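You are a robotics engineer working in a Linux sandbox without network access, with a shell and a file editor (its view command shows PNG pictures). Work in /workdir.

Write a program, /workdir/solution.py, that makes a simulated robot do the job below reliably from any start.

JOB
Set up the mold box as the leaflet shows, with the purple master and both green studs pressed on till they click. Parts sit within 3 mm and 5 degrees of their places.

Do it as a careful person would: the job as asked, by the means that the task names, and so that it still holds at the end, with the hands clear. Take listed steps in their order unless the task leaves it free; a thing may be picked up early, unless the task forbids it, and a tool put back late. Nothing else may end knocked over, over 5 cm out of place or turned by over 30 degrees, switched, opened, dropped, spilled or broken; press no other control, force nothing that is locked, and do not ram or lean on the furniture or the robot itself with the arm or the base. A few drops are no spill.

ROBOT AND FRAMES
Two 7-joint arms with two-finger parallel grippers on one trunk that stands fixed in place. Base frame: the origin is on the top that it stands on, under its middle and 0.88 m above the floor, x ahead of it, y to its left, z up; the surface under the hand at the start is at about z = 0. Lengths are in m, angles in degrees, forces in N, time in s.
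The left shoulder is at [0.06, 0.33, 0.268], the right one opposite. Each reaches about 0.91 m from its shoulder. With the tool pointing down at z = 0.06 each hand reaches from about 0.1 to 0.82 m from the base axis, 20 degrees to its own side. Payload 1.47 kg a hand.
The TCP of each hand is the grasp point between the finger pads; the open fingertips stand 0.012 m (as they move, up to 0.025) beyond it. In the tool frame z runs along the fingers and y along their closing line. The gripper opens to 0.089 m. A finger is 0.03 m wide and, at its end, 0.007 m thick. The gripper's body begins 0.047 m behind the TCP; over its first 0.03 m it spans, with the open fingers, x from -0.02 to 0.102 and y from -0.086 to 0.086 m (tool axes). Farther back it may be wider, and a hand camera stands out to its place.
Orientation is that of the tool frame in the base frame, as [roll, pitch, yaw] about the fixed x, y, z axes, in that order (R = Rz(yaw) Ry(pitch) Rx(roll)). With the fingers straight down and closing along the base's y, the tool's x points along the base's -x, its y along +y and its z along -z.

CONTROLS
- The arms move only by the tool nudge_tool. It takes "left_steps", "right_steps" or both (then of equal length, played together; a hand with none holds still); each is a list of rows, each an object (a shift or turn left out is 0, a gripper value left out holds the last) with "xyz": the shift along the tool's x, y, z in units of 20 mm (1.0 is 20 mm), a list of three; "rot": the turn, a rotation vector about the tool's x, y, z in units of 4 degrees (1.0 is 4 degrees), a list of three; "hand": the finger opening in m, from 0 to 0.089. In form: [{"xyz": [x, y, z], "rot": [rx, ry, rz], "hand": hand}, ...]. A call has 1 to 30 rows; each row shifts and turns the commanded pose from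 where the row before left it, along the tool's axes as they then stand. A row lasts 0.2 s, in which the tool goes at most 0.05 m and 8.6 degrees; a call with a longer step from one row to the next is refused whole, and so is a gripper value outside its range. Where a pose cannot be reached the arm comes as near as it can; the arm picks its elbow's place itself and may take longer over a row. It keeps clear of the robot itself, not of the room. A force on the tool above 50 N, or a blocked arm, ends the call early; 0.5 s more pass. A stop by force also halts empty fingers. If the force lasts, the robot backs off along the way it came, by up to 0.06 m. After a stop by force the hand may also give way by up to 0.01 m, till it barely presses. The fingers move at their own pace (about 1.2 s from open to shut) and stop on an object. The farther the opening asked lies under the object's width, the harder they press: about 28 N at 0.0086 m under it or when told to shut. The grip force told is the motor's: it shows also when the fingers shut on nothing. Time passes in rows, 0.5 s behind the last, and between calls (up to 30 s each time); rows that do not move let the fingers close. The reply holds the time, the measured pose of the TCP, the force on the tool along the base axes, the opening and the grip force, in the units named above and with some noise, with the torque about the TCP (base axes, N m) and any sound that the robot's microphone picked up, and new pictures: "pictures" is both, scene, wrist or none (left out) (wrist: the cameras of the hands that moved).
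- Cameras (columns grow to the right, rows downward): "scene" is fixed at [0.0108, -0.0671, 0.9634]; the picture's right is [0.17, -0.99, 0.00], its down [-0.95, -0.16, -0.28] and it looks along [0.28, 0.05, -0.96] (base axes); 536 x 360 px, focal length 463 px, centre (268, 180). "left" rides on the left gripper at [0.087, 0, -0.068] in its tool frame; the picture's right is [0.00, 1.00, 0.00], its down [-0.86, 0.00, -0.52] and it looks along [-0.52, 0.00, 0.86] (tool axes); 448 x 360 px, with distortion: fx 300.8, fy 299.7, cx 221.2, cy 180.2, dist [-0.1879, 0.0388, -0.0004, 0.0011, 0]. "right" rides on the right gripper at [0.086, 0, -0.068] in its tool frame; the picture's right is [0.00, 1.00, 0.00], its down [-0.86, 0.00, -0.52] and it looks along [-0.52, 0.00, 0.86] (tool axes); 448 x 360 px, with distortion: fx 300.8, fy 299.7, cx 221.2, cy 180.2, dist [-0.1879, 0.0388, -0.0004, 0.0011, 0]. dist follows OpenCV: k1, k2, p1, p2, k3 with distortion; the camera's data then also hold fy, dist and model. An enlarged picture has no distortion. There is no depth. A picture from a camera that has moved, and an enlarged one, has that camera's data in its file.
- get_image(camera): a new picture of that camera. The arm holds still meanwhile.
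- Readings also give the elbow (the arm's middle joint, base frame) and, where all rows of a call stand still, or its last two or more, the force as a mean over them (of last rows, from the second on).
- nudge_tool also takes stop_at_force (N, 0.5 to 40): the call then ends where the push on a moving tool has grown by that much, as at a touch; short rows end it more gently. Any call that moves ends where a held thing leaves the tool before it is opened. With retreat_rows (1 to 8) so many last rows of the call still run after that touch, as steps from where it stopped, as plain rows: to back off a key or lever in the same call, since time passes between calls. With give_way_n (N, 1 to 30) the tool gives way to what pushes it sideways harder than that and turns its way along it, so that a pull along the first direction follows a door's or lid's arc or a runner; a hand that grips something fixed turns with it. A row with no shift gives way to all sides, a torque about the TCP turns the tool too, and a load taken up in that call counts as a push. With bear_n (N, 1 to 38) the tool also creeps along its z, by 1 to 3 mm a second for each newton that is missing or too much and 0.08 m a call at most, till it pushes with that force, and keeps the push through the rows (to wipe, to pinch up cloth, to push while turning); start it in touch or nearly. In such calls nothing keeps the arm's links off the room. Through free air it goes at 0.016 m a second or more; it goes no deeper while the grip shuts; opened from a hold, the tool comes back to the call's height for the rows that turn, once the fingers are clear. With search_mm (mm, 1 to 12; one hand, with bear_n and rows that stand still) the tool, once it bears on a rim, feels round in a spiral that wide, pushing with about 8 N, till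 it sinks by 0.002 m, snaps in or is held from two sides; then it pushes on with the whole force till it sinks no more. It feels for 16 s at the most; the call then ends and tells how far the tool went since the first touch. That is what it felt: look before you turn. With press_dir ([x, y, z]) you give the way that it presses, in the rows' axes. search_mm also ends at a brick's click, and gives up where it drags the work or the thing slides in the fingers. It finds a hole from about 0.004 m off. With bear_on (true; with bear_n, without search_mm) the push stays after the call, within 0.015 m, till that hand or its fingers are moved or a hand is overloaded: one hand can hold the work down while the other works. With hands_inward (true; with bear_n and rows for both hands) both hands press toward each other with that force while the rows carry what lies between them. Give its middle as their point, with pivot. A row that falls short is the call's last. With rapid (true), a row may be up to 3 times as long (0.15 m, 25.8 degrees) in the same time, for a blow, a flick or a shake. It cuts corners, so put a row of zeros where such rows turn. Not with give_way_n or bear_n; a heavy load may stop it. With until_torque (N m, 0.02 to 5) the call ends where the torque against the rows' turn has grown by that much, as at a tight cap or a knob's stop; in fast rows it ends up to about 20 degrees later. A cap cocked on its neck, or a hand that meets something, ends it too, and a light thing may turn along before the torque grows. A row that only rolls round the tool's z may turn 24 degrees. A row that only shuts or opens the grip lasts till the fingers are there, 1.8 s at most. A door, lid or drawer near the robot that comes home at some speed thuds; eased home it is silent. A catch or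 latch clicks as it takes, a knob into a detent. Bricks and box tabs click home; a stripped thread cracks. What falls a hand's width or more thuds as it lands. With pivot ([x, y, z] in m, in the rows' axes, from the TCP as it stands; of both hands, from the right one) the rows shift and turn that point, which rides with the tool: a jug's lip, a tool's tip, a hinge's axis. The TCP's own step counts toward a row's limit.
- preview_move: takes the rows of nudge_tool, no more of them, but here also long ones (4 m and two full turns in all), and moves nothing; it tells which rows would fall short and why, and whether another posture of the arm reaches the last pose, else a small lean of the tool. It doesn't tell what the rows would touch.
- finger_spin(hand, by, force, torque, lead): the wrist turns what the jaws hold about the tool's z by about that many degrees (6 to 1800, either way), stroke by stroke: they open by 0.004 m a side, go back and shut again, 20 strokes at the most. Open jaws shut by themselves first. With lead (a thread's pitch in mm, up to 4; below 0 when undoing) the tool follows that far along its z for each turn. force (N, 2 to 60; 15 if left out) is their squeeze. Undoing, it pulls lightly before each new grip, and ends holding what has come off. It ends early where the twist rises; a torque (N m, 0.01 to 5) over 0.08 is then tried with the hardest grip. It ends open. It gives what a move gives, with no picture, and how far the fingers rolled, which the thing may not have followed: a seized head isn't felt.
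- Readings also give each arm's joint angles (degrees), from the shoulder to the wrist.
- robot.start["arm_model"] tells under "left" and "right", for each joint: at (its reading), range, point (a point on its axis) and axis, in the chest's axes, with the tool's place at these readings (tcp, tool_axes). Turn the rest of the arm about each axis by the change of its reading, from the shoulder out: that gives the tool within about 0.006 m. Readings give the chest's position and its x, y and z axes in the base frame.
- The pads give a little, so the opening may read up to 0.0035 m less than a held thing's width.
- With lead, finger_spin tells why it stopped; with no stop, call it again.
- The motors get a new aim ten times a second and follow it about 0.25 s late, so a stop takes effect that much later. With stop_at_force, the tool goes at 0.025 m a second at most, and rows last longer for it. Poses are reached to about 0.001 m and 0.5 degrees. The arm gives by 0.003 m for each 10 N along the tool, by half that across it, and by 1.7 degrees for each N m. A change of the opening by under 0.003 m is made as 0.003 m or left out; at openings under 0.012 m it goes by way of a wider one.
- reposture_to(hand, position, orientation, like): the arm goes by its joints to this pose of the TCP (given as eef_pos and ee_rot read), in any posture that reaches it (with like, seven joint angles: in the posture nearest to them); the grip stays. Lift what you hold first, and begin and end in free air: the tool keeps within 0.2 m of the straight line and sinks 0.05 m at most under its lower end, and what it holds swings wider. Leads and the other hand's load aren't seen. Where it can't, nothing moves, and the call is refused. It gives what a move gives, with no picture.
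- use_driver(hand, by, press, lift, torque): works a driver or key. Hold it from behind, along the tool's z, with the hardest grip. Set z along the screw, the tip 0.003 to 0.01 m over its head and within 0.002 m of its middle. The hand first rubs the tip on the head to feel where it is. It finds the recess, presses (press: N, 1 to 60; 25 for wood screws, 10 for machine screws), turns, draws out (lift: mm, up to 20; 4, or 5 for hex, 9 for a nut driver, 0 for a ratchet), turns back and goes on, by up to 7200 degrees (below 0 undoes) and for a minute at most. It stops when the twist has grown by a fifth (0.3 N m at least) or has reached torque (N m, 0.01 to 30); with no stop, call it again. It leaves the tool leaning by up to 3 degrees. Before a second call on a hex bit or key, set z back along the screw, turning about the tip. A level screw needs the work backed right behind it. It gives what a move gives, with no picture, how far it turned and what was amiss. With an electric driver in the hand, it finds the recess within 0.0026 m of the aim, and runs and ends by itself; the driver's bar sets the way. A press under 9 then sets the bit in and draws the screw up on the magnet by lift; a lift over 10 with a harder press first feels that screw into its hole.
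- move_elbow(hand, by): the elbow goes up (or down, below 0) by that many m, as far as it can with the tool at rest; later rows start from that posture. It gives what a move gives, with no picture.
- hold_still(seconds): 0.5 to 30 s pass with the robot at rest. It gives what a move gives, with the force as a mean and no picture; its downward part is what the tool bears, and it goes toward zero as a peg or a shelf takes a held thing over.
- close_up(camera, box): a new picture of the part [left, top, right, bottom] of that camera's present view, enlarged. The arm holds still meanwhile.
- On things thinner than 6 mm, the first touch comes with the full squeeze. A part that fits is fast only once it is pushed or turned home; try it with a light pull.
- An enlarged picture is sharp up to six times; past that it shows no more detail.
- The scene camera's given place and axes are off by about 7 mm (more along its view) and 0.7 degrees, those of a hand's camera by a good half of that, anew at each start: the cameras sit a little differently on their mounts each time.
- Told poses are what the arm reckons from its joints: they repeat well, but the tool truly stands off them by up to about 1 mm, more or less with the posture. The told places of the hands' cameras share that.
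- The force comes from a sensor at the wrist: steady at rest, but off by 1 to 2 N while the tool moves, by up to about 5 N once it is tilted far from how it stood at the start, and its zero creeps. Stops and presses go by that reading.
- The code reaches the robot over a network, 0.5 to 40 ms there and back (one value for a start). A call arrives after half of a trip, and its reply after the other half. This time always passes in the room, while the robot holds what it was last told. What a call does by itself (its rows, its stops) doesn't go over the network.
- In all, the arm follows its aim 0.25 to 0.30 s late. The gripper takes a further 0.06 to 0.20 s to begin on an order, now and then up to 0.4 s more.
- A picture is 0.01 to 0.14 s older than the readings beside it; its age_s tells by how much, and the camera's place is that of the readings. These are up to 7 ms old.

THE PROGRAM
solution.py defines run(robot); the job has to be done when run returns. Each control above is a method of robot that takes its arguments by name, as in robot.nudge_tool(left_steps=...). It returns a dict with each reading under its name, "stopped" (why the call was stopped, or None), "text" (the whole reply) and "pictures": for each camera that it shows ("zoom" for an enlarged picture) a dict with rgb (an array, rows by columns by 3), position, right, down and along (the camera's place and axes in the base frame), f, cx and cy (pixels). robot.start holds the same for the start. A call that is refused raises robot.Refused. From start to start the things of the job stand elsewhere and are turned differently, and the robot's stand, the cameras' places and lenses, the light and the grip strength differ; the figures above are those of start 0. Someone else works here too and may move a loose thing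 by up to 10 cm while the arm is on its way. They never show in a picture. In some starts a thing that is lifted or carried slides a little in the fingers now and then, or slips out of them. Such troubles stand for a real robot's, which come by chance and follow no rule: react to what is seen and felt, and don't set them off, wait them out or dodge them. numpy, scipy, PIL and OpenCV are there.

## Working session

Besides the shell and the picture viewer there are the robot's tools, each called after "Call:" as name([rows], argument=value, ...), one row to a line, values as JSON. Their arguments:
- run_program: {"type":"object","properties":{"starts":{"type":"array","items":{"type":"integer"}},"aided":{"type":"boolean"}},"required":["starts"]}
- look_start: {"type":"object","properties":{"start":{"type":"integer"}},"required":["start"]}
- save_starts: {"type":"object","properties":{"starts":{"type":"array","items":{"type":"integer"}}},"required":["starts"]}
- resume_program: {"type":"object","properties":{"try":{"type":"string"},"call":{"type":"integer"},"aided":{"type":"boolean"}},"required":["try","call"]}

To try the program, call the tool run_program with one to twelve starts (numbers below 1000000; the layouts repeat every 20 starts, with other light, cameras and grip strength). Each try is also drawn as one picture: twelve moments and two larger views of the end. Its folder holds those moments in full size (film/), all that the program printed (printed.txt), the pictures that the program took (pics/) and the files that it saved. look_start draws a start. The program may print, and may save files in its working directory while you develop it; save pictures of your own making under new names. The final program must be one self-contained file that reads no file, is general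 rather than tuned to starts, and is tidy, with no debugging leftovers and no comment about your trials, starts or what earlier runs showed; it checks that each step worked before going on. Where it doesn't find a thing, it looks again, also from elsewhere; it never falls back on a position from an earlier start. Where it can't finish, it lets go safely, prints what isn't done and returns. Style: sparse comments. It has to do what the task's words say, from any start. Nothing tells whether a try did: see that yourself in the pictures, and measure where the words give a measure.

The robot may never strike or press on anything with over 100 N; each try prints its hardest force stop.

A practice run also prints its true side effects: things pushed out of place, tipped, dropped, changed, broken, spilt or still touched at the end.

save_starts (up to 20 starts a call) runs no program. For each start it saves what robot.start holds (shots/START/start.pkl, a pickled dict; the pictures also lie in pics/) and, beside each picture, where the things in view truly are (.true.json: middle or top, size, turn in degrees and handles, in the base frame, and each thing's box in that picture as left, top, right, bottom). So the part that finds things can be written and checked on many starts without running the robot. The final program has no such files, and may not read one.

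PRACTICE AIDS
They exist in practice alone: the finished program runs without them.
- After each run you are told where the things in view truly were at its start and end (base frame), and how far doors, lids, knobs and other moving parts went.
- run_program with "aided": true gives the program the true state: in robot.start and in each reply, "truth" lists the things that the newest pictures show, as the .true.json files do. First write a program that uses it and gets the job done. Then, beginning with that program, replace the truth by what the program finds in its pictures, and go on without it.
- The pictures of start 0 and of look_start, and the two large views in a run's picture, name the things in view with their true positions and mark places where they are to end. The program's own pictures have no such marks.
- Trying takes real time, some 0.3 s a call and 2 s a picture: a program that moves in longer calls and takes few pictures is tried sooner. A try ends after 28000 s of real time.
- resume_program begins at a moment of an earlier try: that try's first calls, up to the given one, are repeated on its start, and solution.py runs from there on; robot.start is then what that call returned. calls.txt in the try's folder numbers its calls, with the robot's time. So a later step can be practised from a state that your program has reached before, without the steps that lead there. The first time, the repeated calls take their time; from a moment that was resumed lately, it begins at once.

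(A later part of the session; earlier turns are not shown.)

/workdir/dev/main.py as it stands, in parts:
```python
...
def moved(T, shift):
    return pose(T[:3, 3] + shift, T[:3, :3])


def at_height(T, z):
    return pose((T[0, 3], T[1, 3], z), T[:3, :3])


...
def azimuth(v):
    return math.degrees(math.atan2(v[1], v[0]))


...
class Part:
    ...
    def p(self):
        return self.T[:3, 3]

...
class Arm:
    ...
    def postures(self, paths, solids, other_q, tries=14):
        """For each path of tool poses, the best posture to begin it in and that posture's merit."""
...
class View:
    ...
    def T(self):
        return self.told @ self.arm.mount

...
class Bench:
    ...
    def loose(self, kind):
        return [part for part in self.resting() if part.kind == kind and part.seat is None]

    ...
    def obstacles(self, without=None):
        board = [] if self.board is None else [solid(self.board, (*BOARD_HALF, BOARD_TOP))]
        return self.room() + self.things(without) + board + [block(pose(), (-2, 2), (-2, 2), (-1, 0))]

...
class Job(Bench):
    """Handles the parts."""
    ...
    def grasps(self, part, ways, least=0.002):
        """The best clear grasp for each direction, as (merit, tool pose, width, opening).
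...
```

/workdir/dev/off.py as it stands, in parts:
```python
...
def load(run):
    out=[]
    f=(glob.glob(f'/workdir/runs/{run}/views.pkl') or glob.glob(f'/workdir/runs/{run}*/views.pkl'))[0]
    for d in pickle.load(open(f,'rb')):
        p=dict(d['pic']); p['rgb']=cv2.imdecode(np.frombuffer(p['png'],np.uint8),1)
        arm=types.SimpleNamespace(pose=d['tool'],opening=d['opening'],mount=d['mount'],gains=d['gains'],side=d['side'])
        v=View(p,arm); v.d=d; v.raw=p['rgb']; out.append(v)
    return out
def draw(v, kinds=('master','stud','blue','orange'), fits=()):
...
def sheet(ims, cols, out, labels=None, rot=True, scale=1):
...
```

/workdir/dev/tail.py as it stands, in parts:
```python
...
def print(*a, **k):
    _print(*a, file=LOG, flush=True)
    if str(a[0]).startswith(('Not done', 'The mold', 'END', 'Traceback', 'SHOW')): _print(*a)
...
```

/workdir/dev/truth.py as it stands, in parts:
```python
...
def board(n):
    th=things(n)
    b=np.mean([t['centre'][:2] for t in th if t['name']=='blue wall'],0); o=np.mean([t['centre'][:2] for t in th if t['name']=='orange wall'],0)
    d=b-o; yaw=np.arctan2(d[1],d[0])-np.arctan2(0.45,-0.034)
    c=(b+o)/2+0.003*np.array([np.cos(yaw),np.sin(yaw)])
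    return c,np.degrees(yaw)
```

```bash
cd /workdir/dev; cat mont.py off.py t17.py; ls ../runs/031_start107 ../runs/031_start107/pics | head -40; python3 - <<'E'
import pickle
for s in (106,107):
    v=pickle.load(open(f'/workdir/runs/031_start{s}/views.pkl','rb'))
    print(s,[(i,x['call'],x['tag'][-2]) for i,x in enumerate(v)][25:])
E
```

```text
import sys, cv2, numpy as np
# mont.py out cols scale rot files...
out, cols, sc, rot = sys.argv[1], int(sys.argv[2]), float(sys.argv[3]), int(sys.argv[4])
ims=[]
for f in sys.argv[5:]:
    im=cv2.imread(f)
    if rot: im=im[::-1,::-1].copy()
    im=cv2.resize(im,None,fx=sc,fy=sc,interpolation=cv2.INTER_CUBIC if sc>1 else cv2.INTER_AREA)
    cv2.putText(im,f.split('/')[-1][:-4],(4,14),0,0.45,(0,255,255),1)
    ims.append(im)
H=max(i.shape[0] for i in ims); W=max(i.shape[1] for i in ims)
rows=-(-len(ims)//cols)
M=np.zeros((rows*H,cols*W,3),np.uint8)
for k,i in enumerate(ims):
    M[k//cols*H:k//cols*H+i.shape[0],k%cols*W:k%cols*W+i.shape[1]]=i
cv2.imwrite(out,M)
import sys, pickle, types, glob
sys.path.insert(0,'/workdir/dev')
from main import *
np.set_printoptions(precision=4, suppress=True, linewidth=200)
def load(run):
    out=[]
    f=(glob.glob(f'/workdir/runs/{run}/views.pkl') or glob.glob(f'/workdir/runs/{run}*/views.pkl'))[0]
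    for d in pickle.load(open(f,'rb')):
        p=dict(d['pic']); p['rgb']=cv2.imdecode(np.frombuffer(p['png'],np.uint8),1)
        arm=types.SimpleNamespace(pose=d['tool'],opening=d['opening'],mount=d['mount'],gains=d['gains'],side=d['side'])
        v=View(p,arm); v.d=d; v.raw=p['rgb']; out.append(v)
    return out
def draw(v, kinds=('master','stud','blue','orange'), fits=()):
    im=np.clip(v.rgb,0,255).astype(np.uint8).copy()
    im[~v.free]//=2
    for k in kinds:
        cs=cv2.findContours(colour_mask(v.rgb,k).astype(np.uint8),cv2.RETR_EXTERNAL,cv2.CHAIN_APPROX_NONE)[0]
        cv2.drawContours(im,cs,-1,(255,255,0),1)
    for k,T in fits:
        h=cv2.convexHull((v.pixels(carry(T,OUTLINES[k]))*16).astype(np.int32)); cv2.polylines(im,[h],True,(255,0,0),1,cv2.LINE_AA,4)
    return im
def sheet(ims, cols, out, labels=None, rot=True, scale=1):
    ims=[np.ascontiguousarray(i[::-1,::-1] if rot else i) for i in ims]
    H=max(i.shape[0] for i in ims); W=max(i.shape[1] for i in ims)
    S=np.zeros((H*((len(ims)+cols-1)//cols),W*cols,3),np.uint8)
    for n,i in enumerate(ims):
        if labels: cv2.putText(i,str(labels[n]),(3,14),cv2.FONT_HERSHEY_SIMPLEX,0.5,(0,255,255),1)
        S[n//cols*H:n//cols*H+i.shape[0],n%cols*W:n%cols*W+i.shape[1]]=i
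    if scale!=1: S=cv2.resize(S,None,fx=scale,fy=scale,interpolation=cv2.INTER_AREA)
    cv2.imwrite(out,S[...,::-1])
from off import *
import main, glob, types, sys
TN={'master':'paperweight master','stud':'locating stud','blue':'blue wall','orange':'orange wall'}
def bench(vs):
    v=vs[0]; it=iter(vs)
    b=Job.__new__(Job); b.board,b.base,b.doubts=v.d['board'],v.d['base'],[]; b.surveyed=True
    first=[Part(k,T) for k,T,s in SURVEY]
    b.cleats=[solid(at_height(p.T,0.01),(0.031,0.0095,0.01)) for p in first if p.kind in WALLS and p.upright]
    b.arm=types.SimpleNamespace(look=lambda *a:next(it,vs[-1]),held=None,random=np.random.default_rng(0)); b.arms=[b.arm]; b.parts=[]
    b.reach=lambda *a:0
    for k,T,s in v.d['parts']:
        p=Part(k,T); p.seat=s; b.parts.append(p)
    return b
_ff=main.fit_free
def ff(*a):
    r=_ff(*a); LAST[:]=r; return r
main.fit_free=ff; LAST=[None,None]
for d in sorted(sum([glob.glob('/workdir/runs/%s*'%a) for a in sys.argv[2:]],[])):
    vs=load(d.split('/')[-1]); SURVEY=next((v.d['parts'] for v in vs if v.d['tag'][-2] in('inspect','refine')),[])
    i=0
    while i<len(vs)-1:
        if vs[i].d['tag'][-2]=='inspect'==vs[i+1].d['tag'][-2]:
            b=bench(vs[i:i+2]); v=vs[i]
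            p=min(b.parts,key=lambda p:np.linalg.norm(np.cross(p.p-v.tool[:3,3],v.tool[:3,2])))
            i+=1
            if (p.kind in WALLS)==(sys.argv[1]=='walls'):
                LAST[:]=None,None
                try: b.inspect(p); res='ok'
                except Setback as e: res=str(e)[:12]
                t=min([t for t in v.d['truth'] if t['name']==TN[p.kind]],key=lambda t:np.linalg.norm(p.p-t['centre']))
                print(d[-11:],v.d['call'],p.kind,res,'%.2f'%(LAST[1] or -1),((p.p-t['centre'])*1000).round(),'tilt %.0f/%d'%(tilt_of(p.T),t['tilt']),'z',t['centre'][2])
        i+=1
../runs/031_start107:
calls.txt
film
film.png
log.txt
moves.txt
pics
printed.txt
solution.py
start.pkl
states.pkl
views.pkl

../runs/031_start107/pics:
000_left.json
000_left.png
000_right.json
000_right.png
000_scene.json
000_scene.png
004_right.json
004_right.png
009_right.json
009_right.png
019_left.json
019_left.png
024_left.json
024_left.png
030_left.json
030_left.png
032_left.json
032_left.png
035_left.json
035_left.png
037_left.json
037_left.png
041_left.json
041_left.png
047_right.json
047_right.png
106 [(25, 111, 'inspect'), (26, 115, 'refine'), (27, 123, 'g'), (28, 138, 'inspect'), (29, 140, 'inspect'), (30, 144, 'refine'), (31, 154, 'scan'), (32, 156, 'scan'), (33, 158, 'scan'), (34, 161, 'scan'), (35, 165, 'scan'), (36, 170, 'scan'), (37, 177, 'scan'), (38, 183, 'scan'), (39, 189, 'scan'), (40, 191, 'scan'), (41, 193, 'scan'), (42, 196, 'scan'), (43, 199, 'scan'), (44, 203, 'scan'), (45, 207, 'scan'), (46, 209, 'scan'), (47, 211, 'scan'), (48, 213, 'scan'), (49, 215, 'scan'), (50, 218, 'scan'), (51, 224, 'scan'), (52, 226, 'scan'), (53, 228, 'inspect'), (54, 230, 'inspect'), (55, 232, 'inspect'), (56, 234, 'inspect'), (57, 236, 'inspect'), (58, 238, 'inspect'), (59, 240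, 'inspect'), (60, 242, 'inspect'), (61, 244, 'inspect'), (62, 246, 'inspect'), (63, 248, 'inspect'), (64, 250, 'inspect'), (65, 252, 'inspect'), (66, 254, 'inspect')]
107 [(25, 113, 'inspect'), (26, 117, 'refine'), (27, 125, 'g'), (28, 138, 'inspect'), (29, 140, 'inspect'), (30, 144, 'refine'), (31, 158, 'inspect'), (32, 160, 'inspect'), (33, 164, 'refine'), (34, 180, 'inspect'), (35, 182, 'inspect'), (36, 186, 'refine'), (37, 187, 'pick'), (38, 189, 'scan'), (39, 191, 'inspect'), (40, 192, 'inspect'), (41, 194, 'scan'), (42, 196, 'inspect'), (43, 197, 'inspect'), (44, 199, 'scan'), (45, 201, 'inspect'), (46, 202, 'inspect'), (47, 204, 'scan'), (48, 206, 'inspect'), (49, 207, 'inspect'), (50, 209, 'scan'), (51, 211, 'inspect'), (52, 212, 'inspect'), (53, 214, 'scan'), (54, 216, 'inspect'), (55, 217, 'inspect'), (56, 219, 'scan'), (57, 221, 'inspect'), (58, 222, 'inspect')]
```

```bash
cd /workdir/dev; python3 - <<'E'
from off import *
vs=load('031_start107')
ids=[34,35,36,37,38,39,40,41]
sheet([draw(vs[i],('stud',),[(k,T) for k,T,s in vs[i].d['parts'] if k=='stud']) for i in ids],4,'../v/a.png',ids)
for i in ids: print(i,[(k,T[:3,3].round(4),s is not None) for k,T,s in vs[i].d['parts'] if k=='stud'])
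vs=load('031_start106')
ids=[28,29,30,31,52,53,54,55]
sheet([draw(vs[i],('stud',),[(k,T) for k,T,s in vs[i].d['parts'] if k=='stud']) for i in ids],4,'../v/b.png',ids)
E
sed -n 140,156p ../runs/031_start106/moves.txt | cut -c1-220
```

```text
34 [('stud', array([0.2752, 0.015 , 0.0359]), True), ('stud', array([ 0.3003, -0.0099,  0.0639]), False)]
35 [('stud', array([0.2752, 0.015 , 0.0359]), True), ('stud', array([ 0.3008, -0.0096,  0.0639]), False)]
36 [('stud', array([0.2752, 0.015 , 0.0359]), True), ('stud', array([ 0.3009, -0.0096,  0.064 ]), False)]
37 [('stud', array([0.2752, 0.015 , 0.0359]), True)]
38 [('stud', array([0.2752, 0.015 , 0.0359]), True)]
39 [('stud', array([0.2758, 0.0096, 0.0358]), True), ('stud', array([ 0.302 , -0.0098,  0.036 ]), False)]
40 [('stud', array([0.2758, 0.0096, 0.0358]), True)]
41 [('stud', array([0.2758, 0.0096, 0.0358]), True)]
186 reposture_to left [0.29, 0.3301, 0.6982] [-157.0, 33.6, -142.8] [1.2, -39.9, -0.3, 79.9, -0.5, 100.0, -149.3] [-0.1, -0.3, 0.0] 0.0496 [0.0, -40.0, 0.0, 80.0, 0.0, 100.0, -150.0] None
187 reposture_to right [0.3462, -0.1974, 0.4801] [167.5, 4.7, 166.9] [25.0, -33.3, -3.8, 108.1, 5.5, 94.2, -144.8] [-0.8, 0.2, 0.2] 0.0 [24.0, -33.0, -3.0, 108.0, 6.0, 94.0, -145.0] None
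188 reposture_to right [0.223, -0.1172, 0.2619] [-179.8, -24.0, -179.9] [45.7, -26.2, -5.5, 135.7, 12.9, 89.0, -141.3] [-0.5, 0.1, 0.7] 0.0 [46.0, -26.0, -6.0, 136.0, 13.0, 89.0, -141.0] None
190 reposture_to right [0.2709, -0.1717, 0.2638] [179.9, -2.0, 89.9] [43.2, -45.0, -5.9, 148.2, -2.7, 75.3, -50.2] [-0.6, 0.0, 0.3] 0.0 [44.0, -45.0, -6.0, 148.0, -3.0, 75.0, -50.0] None
192 reposture_to right [0.2706, -0.2899, 0.2627] [179.9, -24.2, 90.0] [20.3, -61.6, -25.1, 155.8, 2.2, 80.1, -83.2] [-0.5, 0.7, 0.6] 0.0 [20.0, -61.0, -25.0, 156.0, 2.0, 80.0, -83.0] None
194 reposture_to right [0.2693, -0.3031, 0.2599] [-172.4, 0.7, 0.1] [17.0, -57.7, -12.5, 153.9, -2.9, 82.5, 10.6] [-0.7, 0.5, 0.1] 0.0 [19.0, -58.0, -13.0, 154.0, -4.0, 83.0, 12.0] None
195 reposture_to right [0.2705, -0.3134, 0.2666] [180.0, -9.1, -89.9] [17.9, -54.4, -2.3, 151.8, -10.6, 85.4, 107.7] [-0.2, -0.1, 0.4] 0.0 [17.0, -55.0, -2.0, 152.0, -10.0, 85.0, 107.0] None
197 reposture_to right [0.2658, -0.3191, 0.2771] [-173.9, 7.5, 45.9] [38.1, -52.0, -23.1, 144.5, -15.0, 94.7, -20.6] [-0.4, 0.1, 0.1] 0.0 [40.0, -53.0, -24.0, 144.0, -16.0, 95.0, -19.0] None
198 reposture_to right [0.2713, -0.338, 0.2612] [-179.7, -24.1, 180.0] [61.5, -50.3, -45.9, 137.0, -21.1, 104.8, -147.1] [-0.4, 0.0, 0.2] 0.0 [62.0, -51.0, -46.0, 137.0, -21.0, 105.0, -146.0] None
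200 reposture_to right [0.2694, -0.3285, 0.2614] [-163.2, 3.1, 91.0] [57.1, -52.9, -37.9, 141.4, -22.6, 101.1, -55.6] [-0.6, 0.1, 0.2] 0.0 [60.0, -55.0, -39.0, 141.0, -24.0, 102.0, -53.0] None
201 reposture_to right [0.2689, -0.3202, 0.2634] [173.6, 8.8, 0.0] [54.7, -56.7, -30.7, 145.7, -25.0, 98.1, 37.4] [-0.6, 0.0, 0.1] 0.0 [59.0, -59.0, -33.0, 145.0, -27.0, 100.0, 40.0] None
202 reposture_to right [0.2704, -0.3129, 0.2666] [-180.0, -9.2, -89.9] [51.9, -60.7, -23.3, 150.0, -27.2, 94.6, 130.2] [-0.2, 0.2, -0.2] 0.0 [58.0, -63.0, -26.0, 150.0, -30.0, 97.0, 134.0] None
204 reposture_to right [0.2698, -0.3194, 0.2677] [174.9, 7.5, -0.2] [54.4, -58.1, -30.4, 145.6, -24.8, 97.8, 37.7] [-0.3, 0.1, 0.4] 0.0 [58.0, -60.0, -32.0, 145.0, -27.0, 99.0, 41.0] None
205 reposture_to right [0.2702, -0.3274, 0.2653] [-164.5, 2.1, 90.3] [61.9, -57.5, -39.9, 141.0, -24.7, 102.9, -51.0] [-0.7, 0.1, 0.2] 0.0 [65.0, -59.0, -41.0, 141.0, -26.0, 104.0, -49.0] None
206 reposture_to right [0.2714, -0.3374, 0.2612] [180.0, -24.0, -179.9] [70.0, -57.9, -49.6, 136.3, -24.8, 108.4, -139.3] [-0.9, 0.6, 0.0] 0.0 [71.0, -59.0, -50.0, 136.0, -25.0, 109.0, -138.0] None
208 reposture_to right [0.323, -0.2382, 0.2611] [-179.8, -24.2, -179.9] [86.2, -40.2, -56.8, 127.8, -16.9, 96.9, -136.9] [-0.7, -0.3, 0.2] 0.0 [87.0, -42.0, -57.0, 128.0, -18.0, 97.0, -136.0] None
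210 reposture_to right [0.2712, -0.1719, 0.2621] [-179.7, -2.0, 90.0] [85.7, -57.3, -35.1, 146.4, -27.9, 84.3, -23.0] [-0.5, 0.3, -0.2] 0.0 [89.0, -59.0, -37.0, 146.0, -30.0, 86.0, -20.0] None
```

View /workdir/v/a.png

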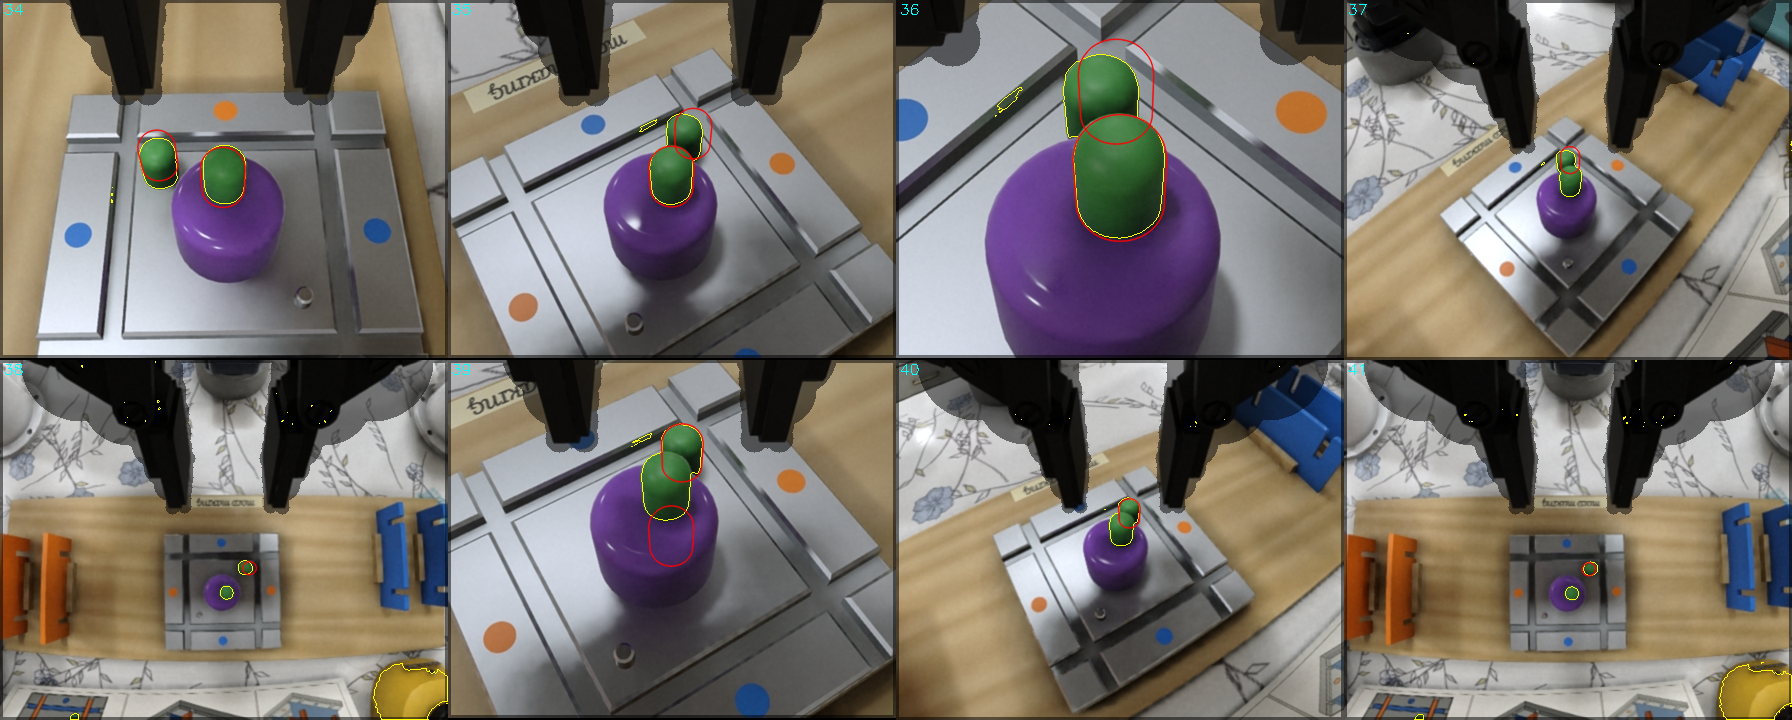

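View /workdir/v/b.png

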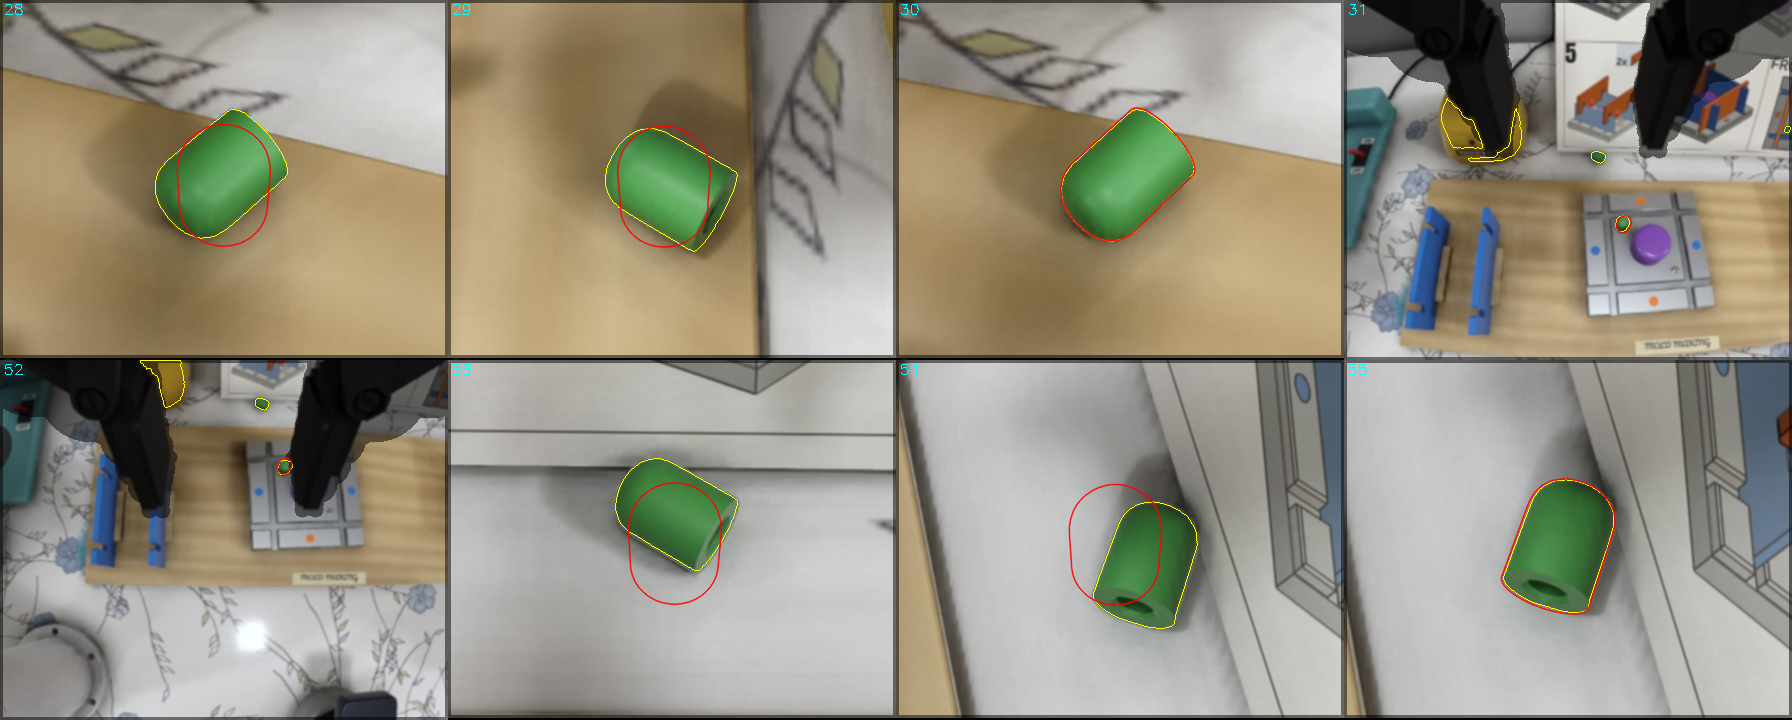

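```bash
cd /workdir/runs; for f in 02[2-9]*/log.txt 03*/log.txt; do grep -A3 -E "picked .* w 0\.0(1[5-9]|2[0-4])[0-9]* " $f | cut -c1-110 | sed "s|^|${f:0:12} |" | grep -E "picked|left the tool|let go|SHOW"; done | head -50; echo; grep -c "left the tool" 02[2-9]*/log.txt 03*/log.txt | grep -v ":0" | tr '\n' ' '; echo; grep -h -B3 "left the tool" 02[2-4]*/log.txt 03*/log.txt | grep -E "picked|left the tool" | cut -c1-100
```

```text
023_start25/   picked #160 right head 91 w 0.0205 in_hand [ 0.0002 -0.      0.0211] q [ 57.  41.  19.  79. -14.  63. -12.]
023_start25/       #162 reposture_to ['heard: thud', 'stopped (right hand): the held thing left the tool; the commanded pos
023_start26/   picked #167 left head -167 w 0.0201 in_hand [ 0.     -0.      0.0214] q [  18.  -17.    9.  153.    4.   43.
023_start26/   let go #172 [ 0.3108 -0.0887  0.0374] part [ 0.3107 -0.0888  0.016 ] head -45 q [ 40.  22.  20. 124. -12.  3
029_start44/   picked #76 right head 93 w 0.0203 in_hand [-0.0002  0.      0.0206] q [ -0. -46.  42. 165.  35.  57. -82.]
029_start44/   let go #80 [ 0.2768 -0.1094  0.0366] part [ 0.2769 -0.1097  0.016 ] head 90 q [-16. -12.  67. 161.  25.  26.
029_start44/   picked #247 right head 126 w 0.0178 in_hand [0.     0.     0.0214] q [ 22. -19.  12. 155.   6.  44. -96.]
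029_start44/       #249 reposture_to ['stopped (right hand): the held thing left the tool; the commanded pose is now the me
030_start42/   picked #284 right head 93 w 0.0184 in_hand [-0.01   -0.      0.0177] q [ 81. -12. -20. 149.  -6.  42. -27.]
030_start42/   let go #289 [0.2855 0.0133 0.0363] part [0.2854 0.0233 0.0186] head -90 q [ 60.  10.  -4. 141.   2.  29. 145
030_start44/   picked #76 right head 93 w 0.0203 in_hand [ 0.0003 -0.      0.0207] q [  0. -46.  42. 166.  34.  57. -82.]
030_start44/   let go #80 [ 0.2761 -0.11    0.0365] part [ 0.2761 -0.1097  0.0158] head 90 q [-14. -12.  65. 161.  25.  26.
030_start50/   picked #162 right head -6 w 0.0182 in_hand [0.0098 0.     0.0207] q [ 46. -11.  24. 147.   7.  43.  71.]
030_start50/   let go #166 [ 0.2298 -0.127   0.0384] part [ 0.2299 -0.1172  0.0177] head 90 q [ 29. -16.  26. 170.  16.  25
031_start104   picked #209 right head 126 w 0.018 in_hand [-0.0001 -0.      0.0211] q [ 17. -19.  17. 155.   8.  44. -98.]
031_start104   let go #214 [0.277  0.0105 0.037 ] part [0.277  0.0106 0.0159] head -90 q [ 45.   9.  12. 143.  -4.  28. 150
031_start105   picked #146 left head 91 w 0.0203 in_hand [ 0.0052 -0.      0.0204] q [ -4. -51.  24. 173.  22.  58.  90.]
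031_start105   let go #151 [0.3163 0.2453 0.0364] part [0.3164 0.2402 0.016 ] head -90 q [  1. -14.  20. 169.  11.  24. -79

023_start25/log.txt:2 024_start53/log.txt:1 029_start44/log.txt:2 029_start49/log.txt:2 030_start42/log.txt:1 030_start43/log.txt:2 031_start104/log.txt:2 031_start106/log.txt:1 
  picked #160 right head 91 w 0.0205 in_hand [ 0.0002 -0.      0.0211] q [ 57.  41.  19.  79. -14.  
      #162 reposture_to ['heard: thud', 'stopped (right hand): the held thing left the tool; the com
      #212 nudge_tool ['stopped in row 9 (right hand): the held thing left the tool; the commanded p
      #209 nudge_tool ['stopped in row 8 (right hand): the held thing left the tool; the commanded p
  picked #478 right head 1 w 0.006 in_hand [0.0001 0.     0.0288] q [-12. -45.  39. 159.  30.  63.  
      #479 reposture_to ['heard: thud', 'stopped (right hand): the held thing left the tool; the com
      #375 nudge_tool ['stopped in row 5 (right hand): the held thing left the tool; the commanded p
      #399 nudge_tool ['stopped in row 5 (right hand): the held thing left the tool; the commanded p
      #81 nudge_tool ['stopped in row 8 (right hand): the held thing left the tool; the commanded po
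      #279 nudge_tool ['stopped in row 8 (left hand): the held thing left the tool; the commanded po
  picked #149 left head -168 w 0.02 in_hand [-0.0001 -0.      0.0203] q [  22.  -17.    5.  153.    
      #150 reposture_to ['stopped (left hand): the held thing left the tool; the commanded pose is n
```

```bash
cd /workdir/dev; python3 - <<'E'
from off import *
ims=[]
for r in ('031_start106','031_start104'):
    vs=load(r)
    ids=[i for i,v in enumerate(vs) if i<17]
    print([(i,vs[i].d['tag'][-2:]) for i in ids])
    ims+=[np.clip(vs[i].rgb,0,255).astype(np.uint8) for i in (0,1,2,7,8,13,14,15,16)]
sheet(ims,6,'../v/a.png',None,False,0.7)
E
python3 - <<'E'
import json,glob
for s in range(20):
    t=json.load(open(glob.glob(f'/workdir/shots/{s}/pics/*scene.true.json')[0]))
    t=t if isinstance(t,list) else t.get('things',t)
    d={x['name']:x for x in t}
    if s==0: print(d['mold box leaflet'])
    b=d.get('mold making board'); l=d.get('mold box leaflet'); p=d.get('paint shaker')
    if b and l: print(s,[round(l['centre'][i]-b['centre'][i],3) for i in (0,1)],l['yaw'],b['yaw'], p and [round(p['centre'][i]-b['centre'][i],3) for i in (0,1)],end=' | ')
E
```

```text
[(0, ['find_board', 'overview']), (1, ['scan', 'overview']), (2, ['scan', 'overview']), (3, ['g', 'calibrate']), (4, ['g', 'calibrate']), (5, ['g', 'calibrate']), (6, ['g', 'calibrate']), (7, ['g', 'calibrate']), (8, ['g', 'calibrate']), (9, ['g', 'calibrate']), (10, ['g', 'calibrate']), (11, ['g', 'calibrate']), (12, ['g', 'calibrate']), (13, ['g', 'calibrate']), (14, ['g', 'calibrate']), (15, ['scan', 'overview']), (16, ['scan', 'overview'])]
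[(0, ['find_board', 'overview']), (1, ['scan', 'overview']), (2, ['scan', 'overview']), (3, ['g', 'calibrate']), (4, ['g', 'calibrate']), (5, ['g', 'calibrate']), (6, ['g', 'calibrate']), (7, ['g', 'calibrate']), (8, ['g', 'calibrate']), (9, ['g', 'calibrate']), (10, ['g', 'calibrate']), (11, ['g', 'calibrate']), (12, ['g', 'calibrate']), (13, ['g', 'calibrate']), (14, ['g', 'calibrate']), (15, ['scan', 'overview']), (16, ['scan', 'overview'])]
{'name': 'mold box leaflet', 'centre': [0.495, -0.06, 0.133], 'size': [0.42, 0.193, 0.265], 'yaw': -90.0, 'tilt': 0, 'foot_top_z': [0.0, 0.265], 'box': [202, 0, 418, 158]}
4 [0.251, -0.069] -90.0 -90.0 [0.168, 0.24] | 5 [0.236, -0.074] -89.0 -90.0 [0.177, 0.219] | 6 [0.238, -0.083] -91.0 -91.0 [0.182, 0.228] | 7 [0.232, -0.063] -88.0 -90.0 [0.168, 0.24] | 8 [0.226, -0.064] -90.0 -90.0 [0.172, 0.239] | 11 [0.228, -0.07] -89.0 -92.0 [0.183, 0.234] | 12 [0.25, -0.07] -92.0 -85.0 [0.199, 0.225] | 15 [0.245, -0.063] -88.0 -91.0 None | 18 [0.22, -0.06] -90.0 -90.0 [0.168, 0.24] | 
```

View /workdir/v/a.png

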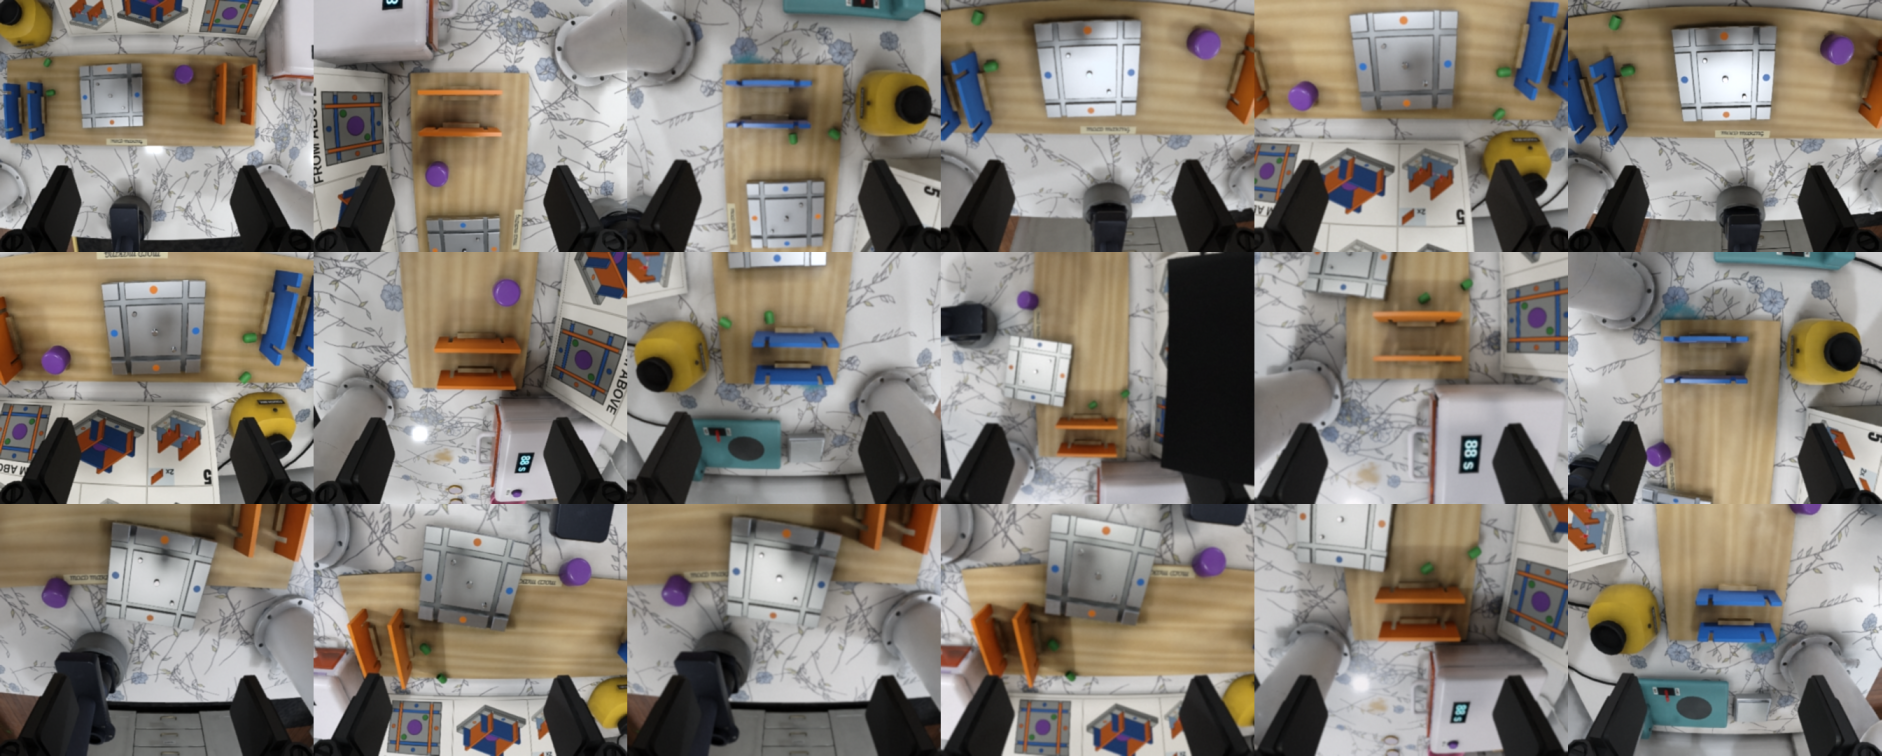

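```bash
cd /workdir/dev; cat > rj.py <<'E'
from off import *
import main
def job_at(run, view):
    """A Job with the knowledge that a run had at one of its pictures."""
    st=pickle.load(open(f'/workdir/runs/{run}/start.pkl','rb'))
    j=main.Job(types.SimpleNamespace(start=st))
    d=load(run)[view].d
    states=pickle.load(open(f'/workdir/runs/{run}/states.pkl','rb'))
    s=pickle.loads(states[min(states)])
    j.board,j.base,j.cleats,j.surveyed=d['board'],d['base'],s['cleats'],True
    for k,T,seat in d['parts']:
        p=Part(k,T); p.seat=seat; j.parts.append(p)
    return j,d
E
cat > t18.py <<'E'
from rj import *
for run in sys.argv[1:]:
  vs=load(run)
  calls=[int(l.split('#')[1].split()[0]) for l in open(f'/workdir/runs/{run}/log.txt') if 'picked' in l and 0.016<float(l.split(' w ')[1].split()[0])<0.025]
  for c in calls:
    i=max(i for i,v in enumerate(vs) if v.d['call']<c)
    j,d=job_at(run,i)
    part=min(j.loose('stud'),key=lambda p:np.linalg.norm(p.p[:2]-d['tool'][:2,3]))
    toward=azimuth(part.T[:3,2]); print(run,c,part.p,'toward %.0f'%toward,'board',j.board[:2,3])
    rows=[]
    for dd in (0,180,8,-8,172,188,15,-15,165,195,90,270):
        for tilt in (0,-16,16,-30,30,-42,42):
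            g=j.grasps(part,[(toward+dd,tilt,o,-40*abs(o)) for o in (0,-0.005,0.005,-0.01,0.01)],0)
            for m,T,w,o in g:
                back=moved(T,(0,0,0.04)); path=[at_height(back,0.125),back,T]
                me=[a.postures([path],j.obstacles(),a.REST,30)[1][0] for a in j.arms]
                rows.append('%d/%d:%.1f(%s)'%(dd,tilt,m,','.join('%.1f'%x if np.isfinite(x) else '-' for x in me)))
    print('  ',' '.join(rows))
E
python3 t18.py 031_start104 031_start105 031_start106 030_start44
```

```text
031_start104 209 [ 0.3299 -0.1481  0.016 ] toward 36 board [ 0.237 -0.01 ]
   0/16:-0.0(1.2,0.9) 0/30:-1.2(1.2,0.7) 180/0:1.5(1.5,1.3) 180/-16:-2.6(-,-) 180/16:-0.0(1.4,0.8) 8/0:0.0(-,-) 8/16:-0.1(1.4,0.9) 8/30:-1.2(1.2,0.7) 8/42:-3.3(-,-) -8/16:-0.0(1.1,0.6) -8/30:-1.9(1.2,0.7) 172/0:1.5(1.5,1.3) 172/-16:-2.3(1.0,0.5) 172/16:-0.0(1.3,0.6) 188/0:1.5(1.5,1.2) 188/-16:-1.4(-,-) 188/16:-0.0(1.5,1.1) 15/0:1.2(1.0,0.8) 15/16:-0.2(1.6,1.1) 15/30:-1.2(1.2,0.8) 15/42:-3.0(0.8,-) -15/16:-0.0(1.0,0.7) -15/30:-2.4(1.3,0.7) 165/0:1.5(1.6,1.3) 165/-16:-1.1(-,-) 165/16:-0.0(1.2,0.5) 195/0:1.5(1.5,1.2) 195/-16:-0.3(1.0,0.6) 195/16:-0.0(1.5,1.0) 195/30:-2.3(1.0,0.4) 90/0:1.5(1.6,1.6) 90/-16:-0.2(1.7,1.6) 90/16:-0.0(1.4,1.4) 90/-30:-1.2(0.3,0.9) 90/30:-2.5(0.6,0.9) 270/0:1.5(1.0,0.8) 270/16:-0.2(1.6,1.6) 270/30:-1.2(1.3,1.8) 270/42:-2.2(-,1.6)
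031_start105 146 [0.2684 0.2762 0.016 ] toward -42 board [0.276 0.11 ]
   0/0:-2.0(1.2,1.5) 0/-16:-2.0(1.5,1.5) 0/-30:-2.5(1.2,1.0) 180/0:-2.0(1.2,1.5) 180/16:-2.0(1.3,1.5) 180/30:-2.5(1.3,1.5) 180/42:-3.3(1.3,1.6) 8/-16:-2.2(1.4,1.4) 8/-30:-2.7(1.5,1.2) 8/-42:-3.3(-,-) -8/0:-0.7(1.1,1.4) -8/-16:-1.9(1.6,1.6) -8/-30:-2.6(1.1,0.8) 172/0:-0.7(1.1,1.4) 172/16:-1.9(1.4,1.6) 172/30:-2.6(1.4,1.7) 172/42:-3.4(1.4,1.7) 188/16:-2.2(1.2,1.4) 188/30:-2.7(1.0,1.4) 188/42:-3.3(-,1.4) 15/-42:-4.6(-,-) -15/0:-0.1(1.1,1.3) -15/-16:-1.8(1.6,1.6) -15/-30:-2.5(1.1,0.8) 165/0:-0.1(1.0,1.4) 165/16:-1.8(1.6,1.7) 165/30:-2.5(1.5,1.7) 165/42:-3.4(1.5,1.7) 195/42:-4.6(0.9,1.3) 90/0:-1.9(0.8,1.5) 90/16:-2.1(-,1.6) 90/30:-2.8(-,1.5) 90/42:-3.5(0.7,1.5) 270/0:-1.9(0.8,1.5) 270/-16:-2.1(-,1.6) 270/-30:-2.8(-,1.2) 270/-42:-3.5(-,-)
031_start106 149 [0.3588 0.1801 0.016 ] toward 147 board [0.2728 0.002 ]
   0/-16:-2.2(0.2,0.8) 180/16:-1.4(1.0,1.3) 180/30:-2.8(0.4,1.0) 180/42:-3.6(-,-) 8/0:-1.8(0.9,1.4) 8/-16:-0.9(0.4,0.9) 172/16:-2.3(0.7,1.2) 172/30:-2.9(0.6,1.0) 188/16:-0.9(0.6,1.3) 188/30:-2.6(-,1.1) 188/42:-3.5(-,0.7) 15/0:0.3(0.9,1.3) 15/-16:-2.0(0.2,0.8) 195/16:-0.8(0.7,1.2) 195/30:-2.3(-,1.1) 195/42:-3.4(-,-) 90/-16:-1.5(1.4,1.1) 270/16:-1.5(1.2,1.1) 270/30:-3.0(1.7,0.8) 270/42:-4.0(1.5,0.7)
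030_start44 76 [ 0.2599 -0.1729  0.016 ] toward -147 board [ 0.2367 -0.0097]
   0/0:-1.9(1.7,1.4) 0/16:-1.5(1.6,1.4) 0/30:-2.2(1.6,1.2) 0/42:-2.9(1.3,0.8) 180/0:-1.9(1.7,1.4) 180/-16:-1.5(1.3,1.2) 180/-30:-2.4(-,-) 8/0:-0.8(1.6,1.3) 8/16:-1.6(1.7,1.5) 8/30:-2.2(1.7,1.1) 8/42:-2.9(1.7,1.0) -8/16:-2.2(1.6,1.0) -8/30:-3.2(1.5,0.8) -8/42:-4.1(-,-) 172/-16:-2.2(1.0,1.0) 188/0:-0.8(1.5,1.3) 188/-16:-1.6(1.5,1.5) 188/-30:-2.2(1.1,1.0) 15/0:-0.5(1.6,1.3) 15/16:-1.6(1.8,1.7) 15/30:-2.4(1.8,1.2) 15/42:-3.0(1.8,1.0) 195/0:-0.5(1.6,1.3) 195/-16:-1.6(1.7,1.6) 195/-30:-2.4(1.3,1.3) 195/-42:-3.2(-,-) 90/0:0.2(1.6,1.3) 90/16:-1.4(1.7,1.5) 90/30:-2.2(1.4,1.5) 90/42:-2.9(1.1,1.6) 270/0:0.2(1.5,1.2) 270/-16:-1.4(1.5,1.3) 270/-30:-2.3(0.4,0.6)
```

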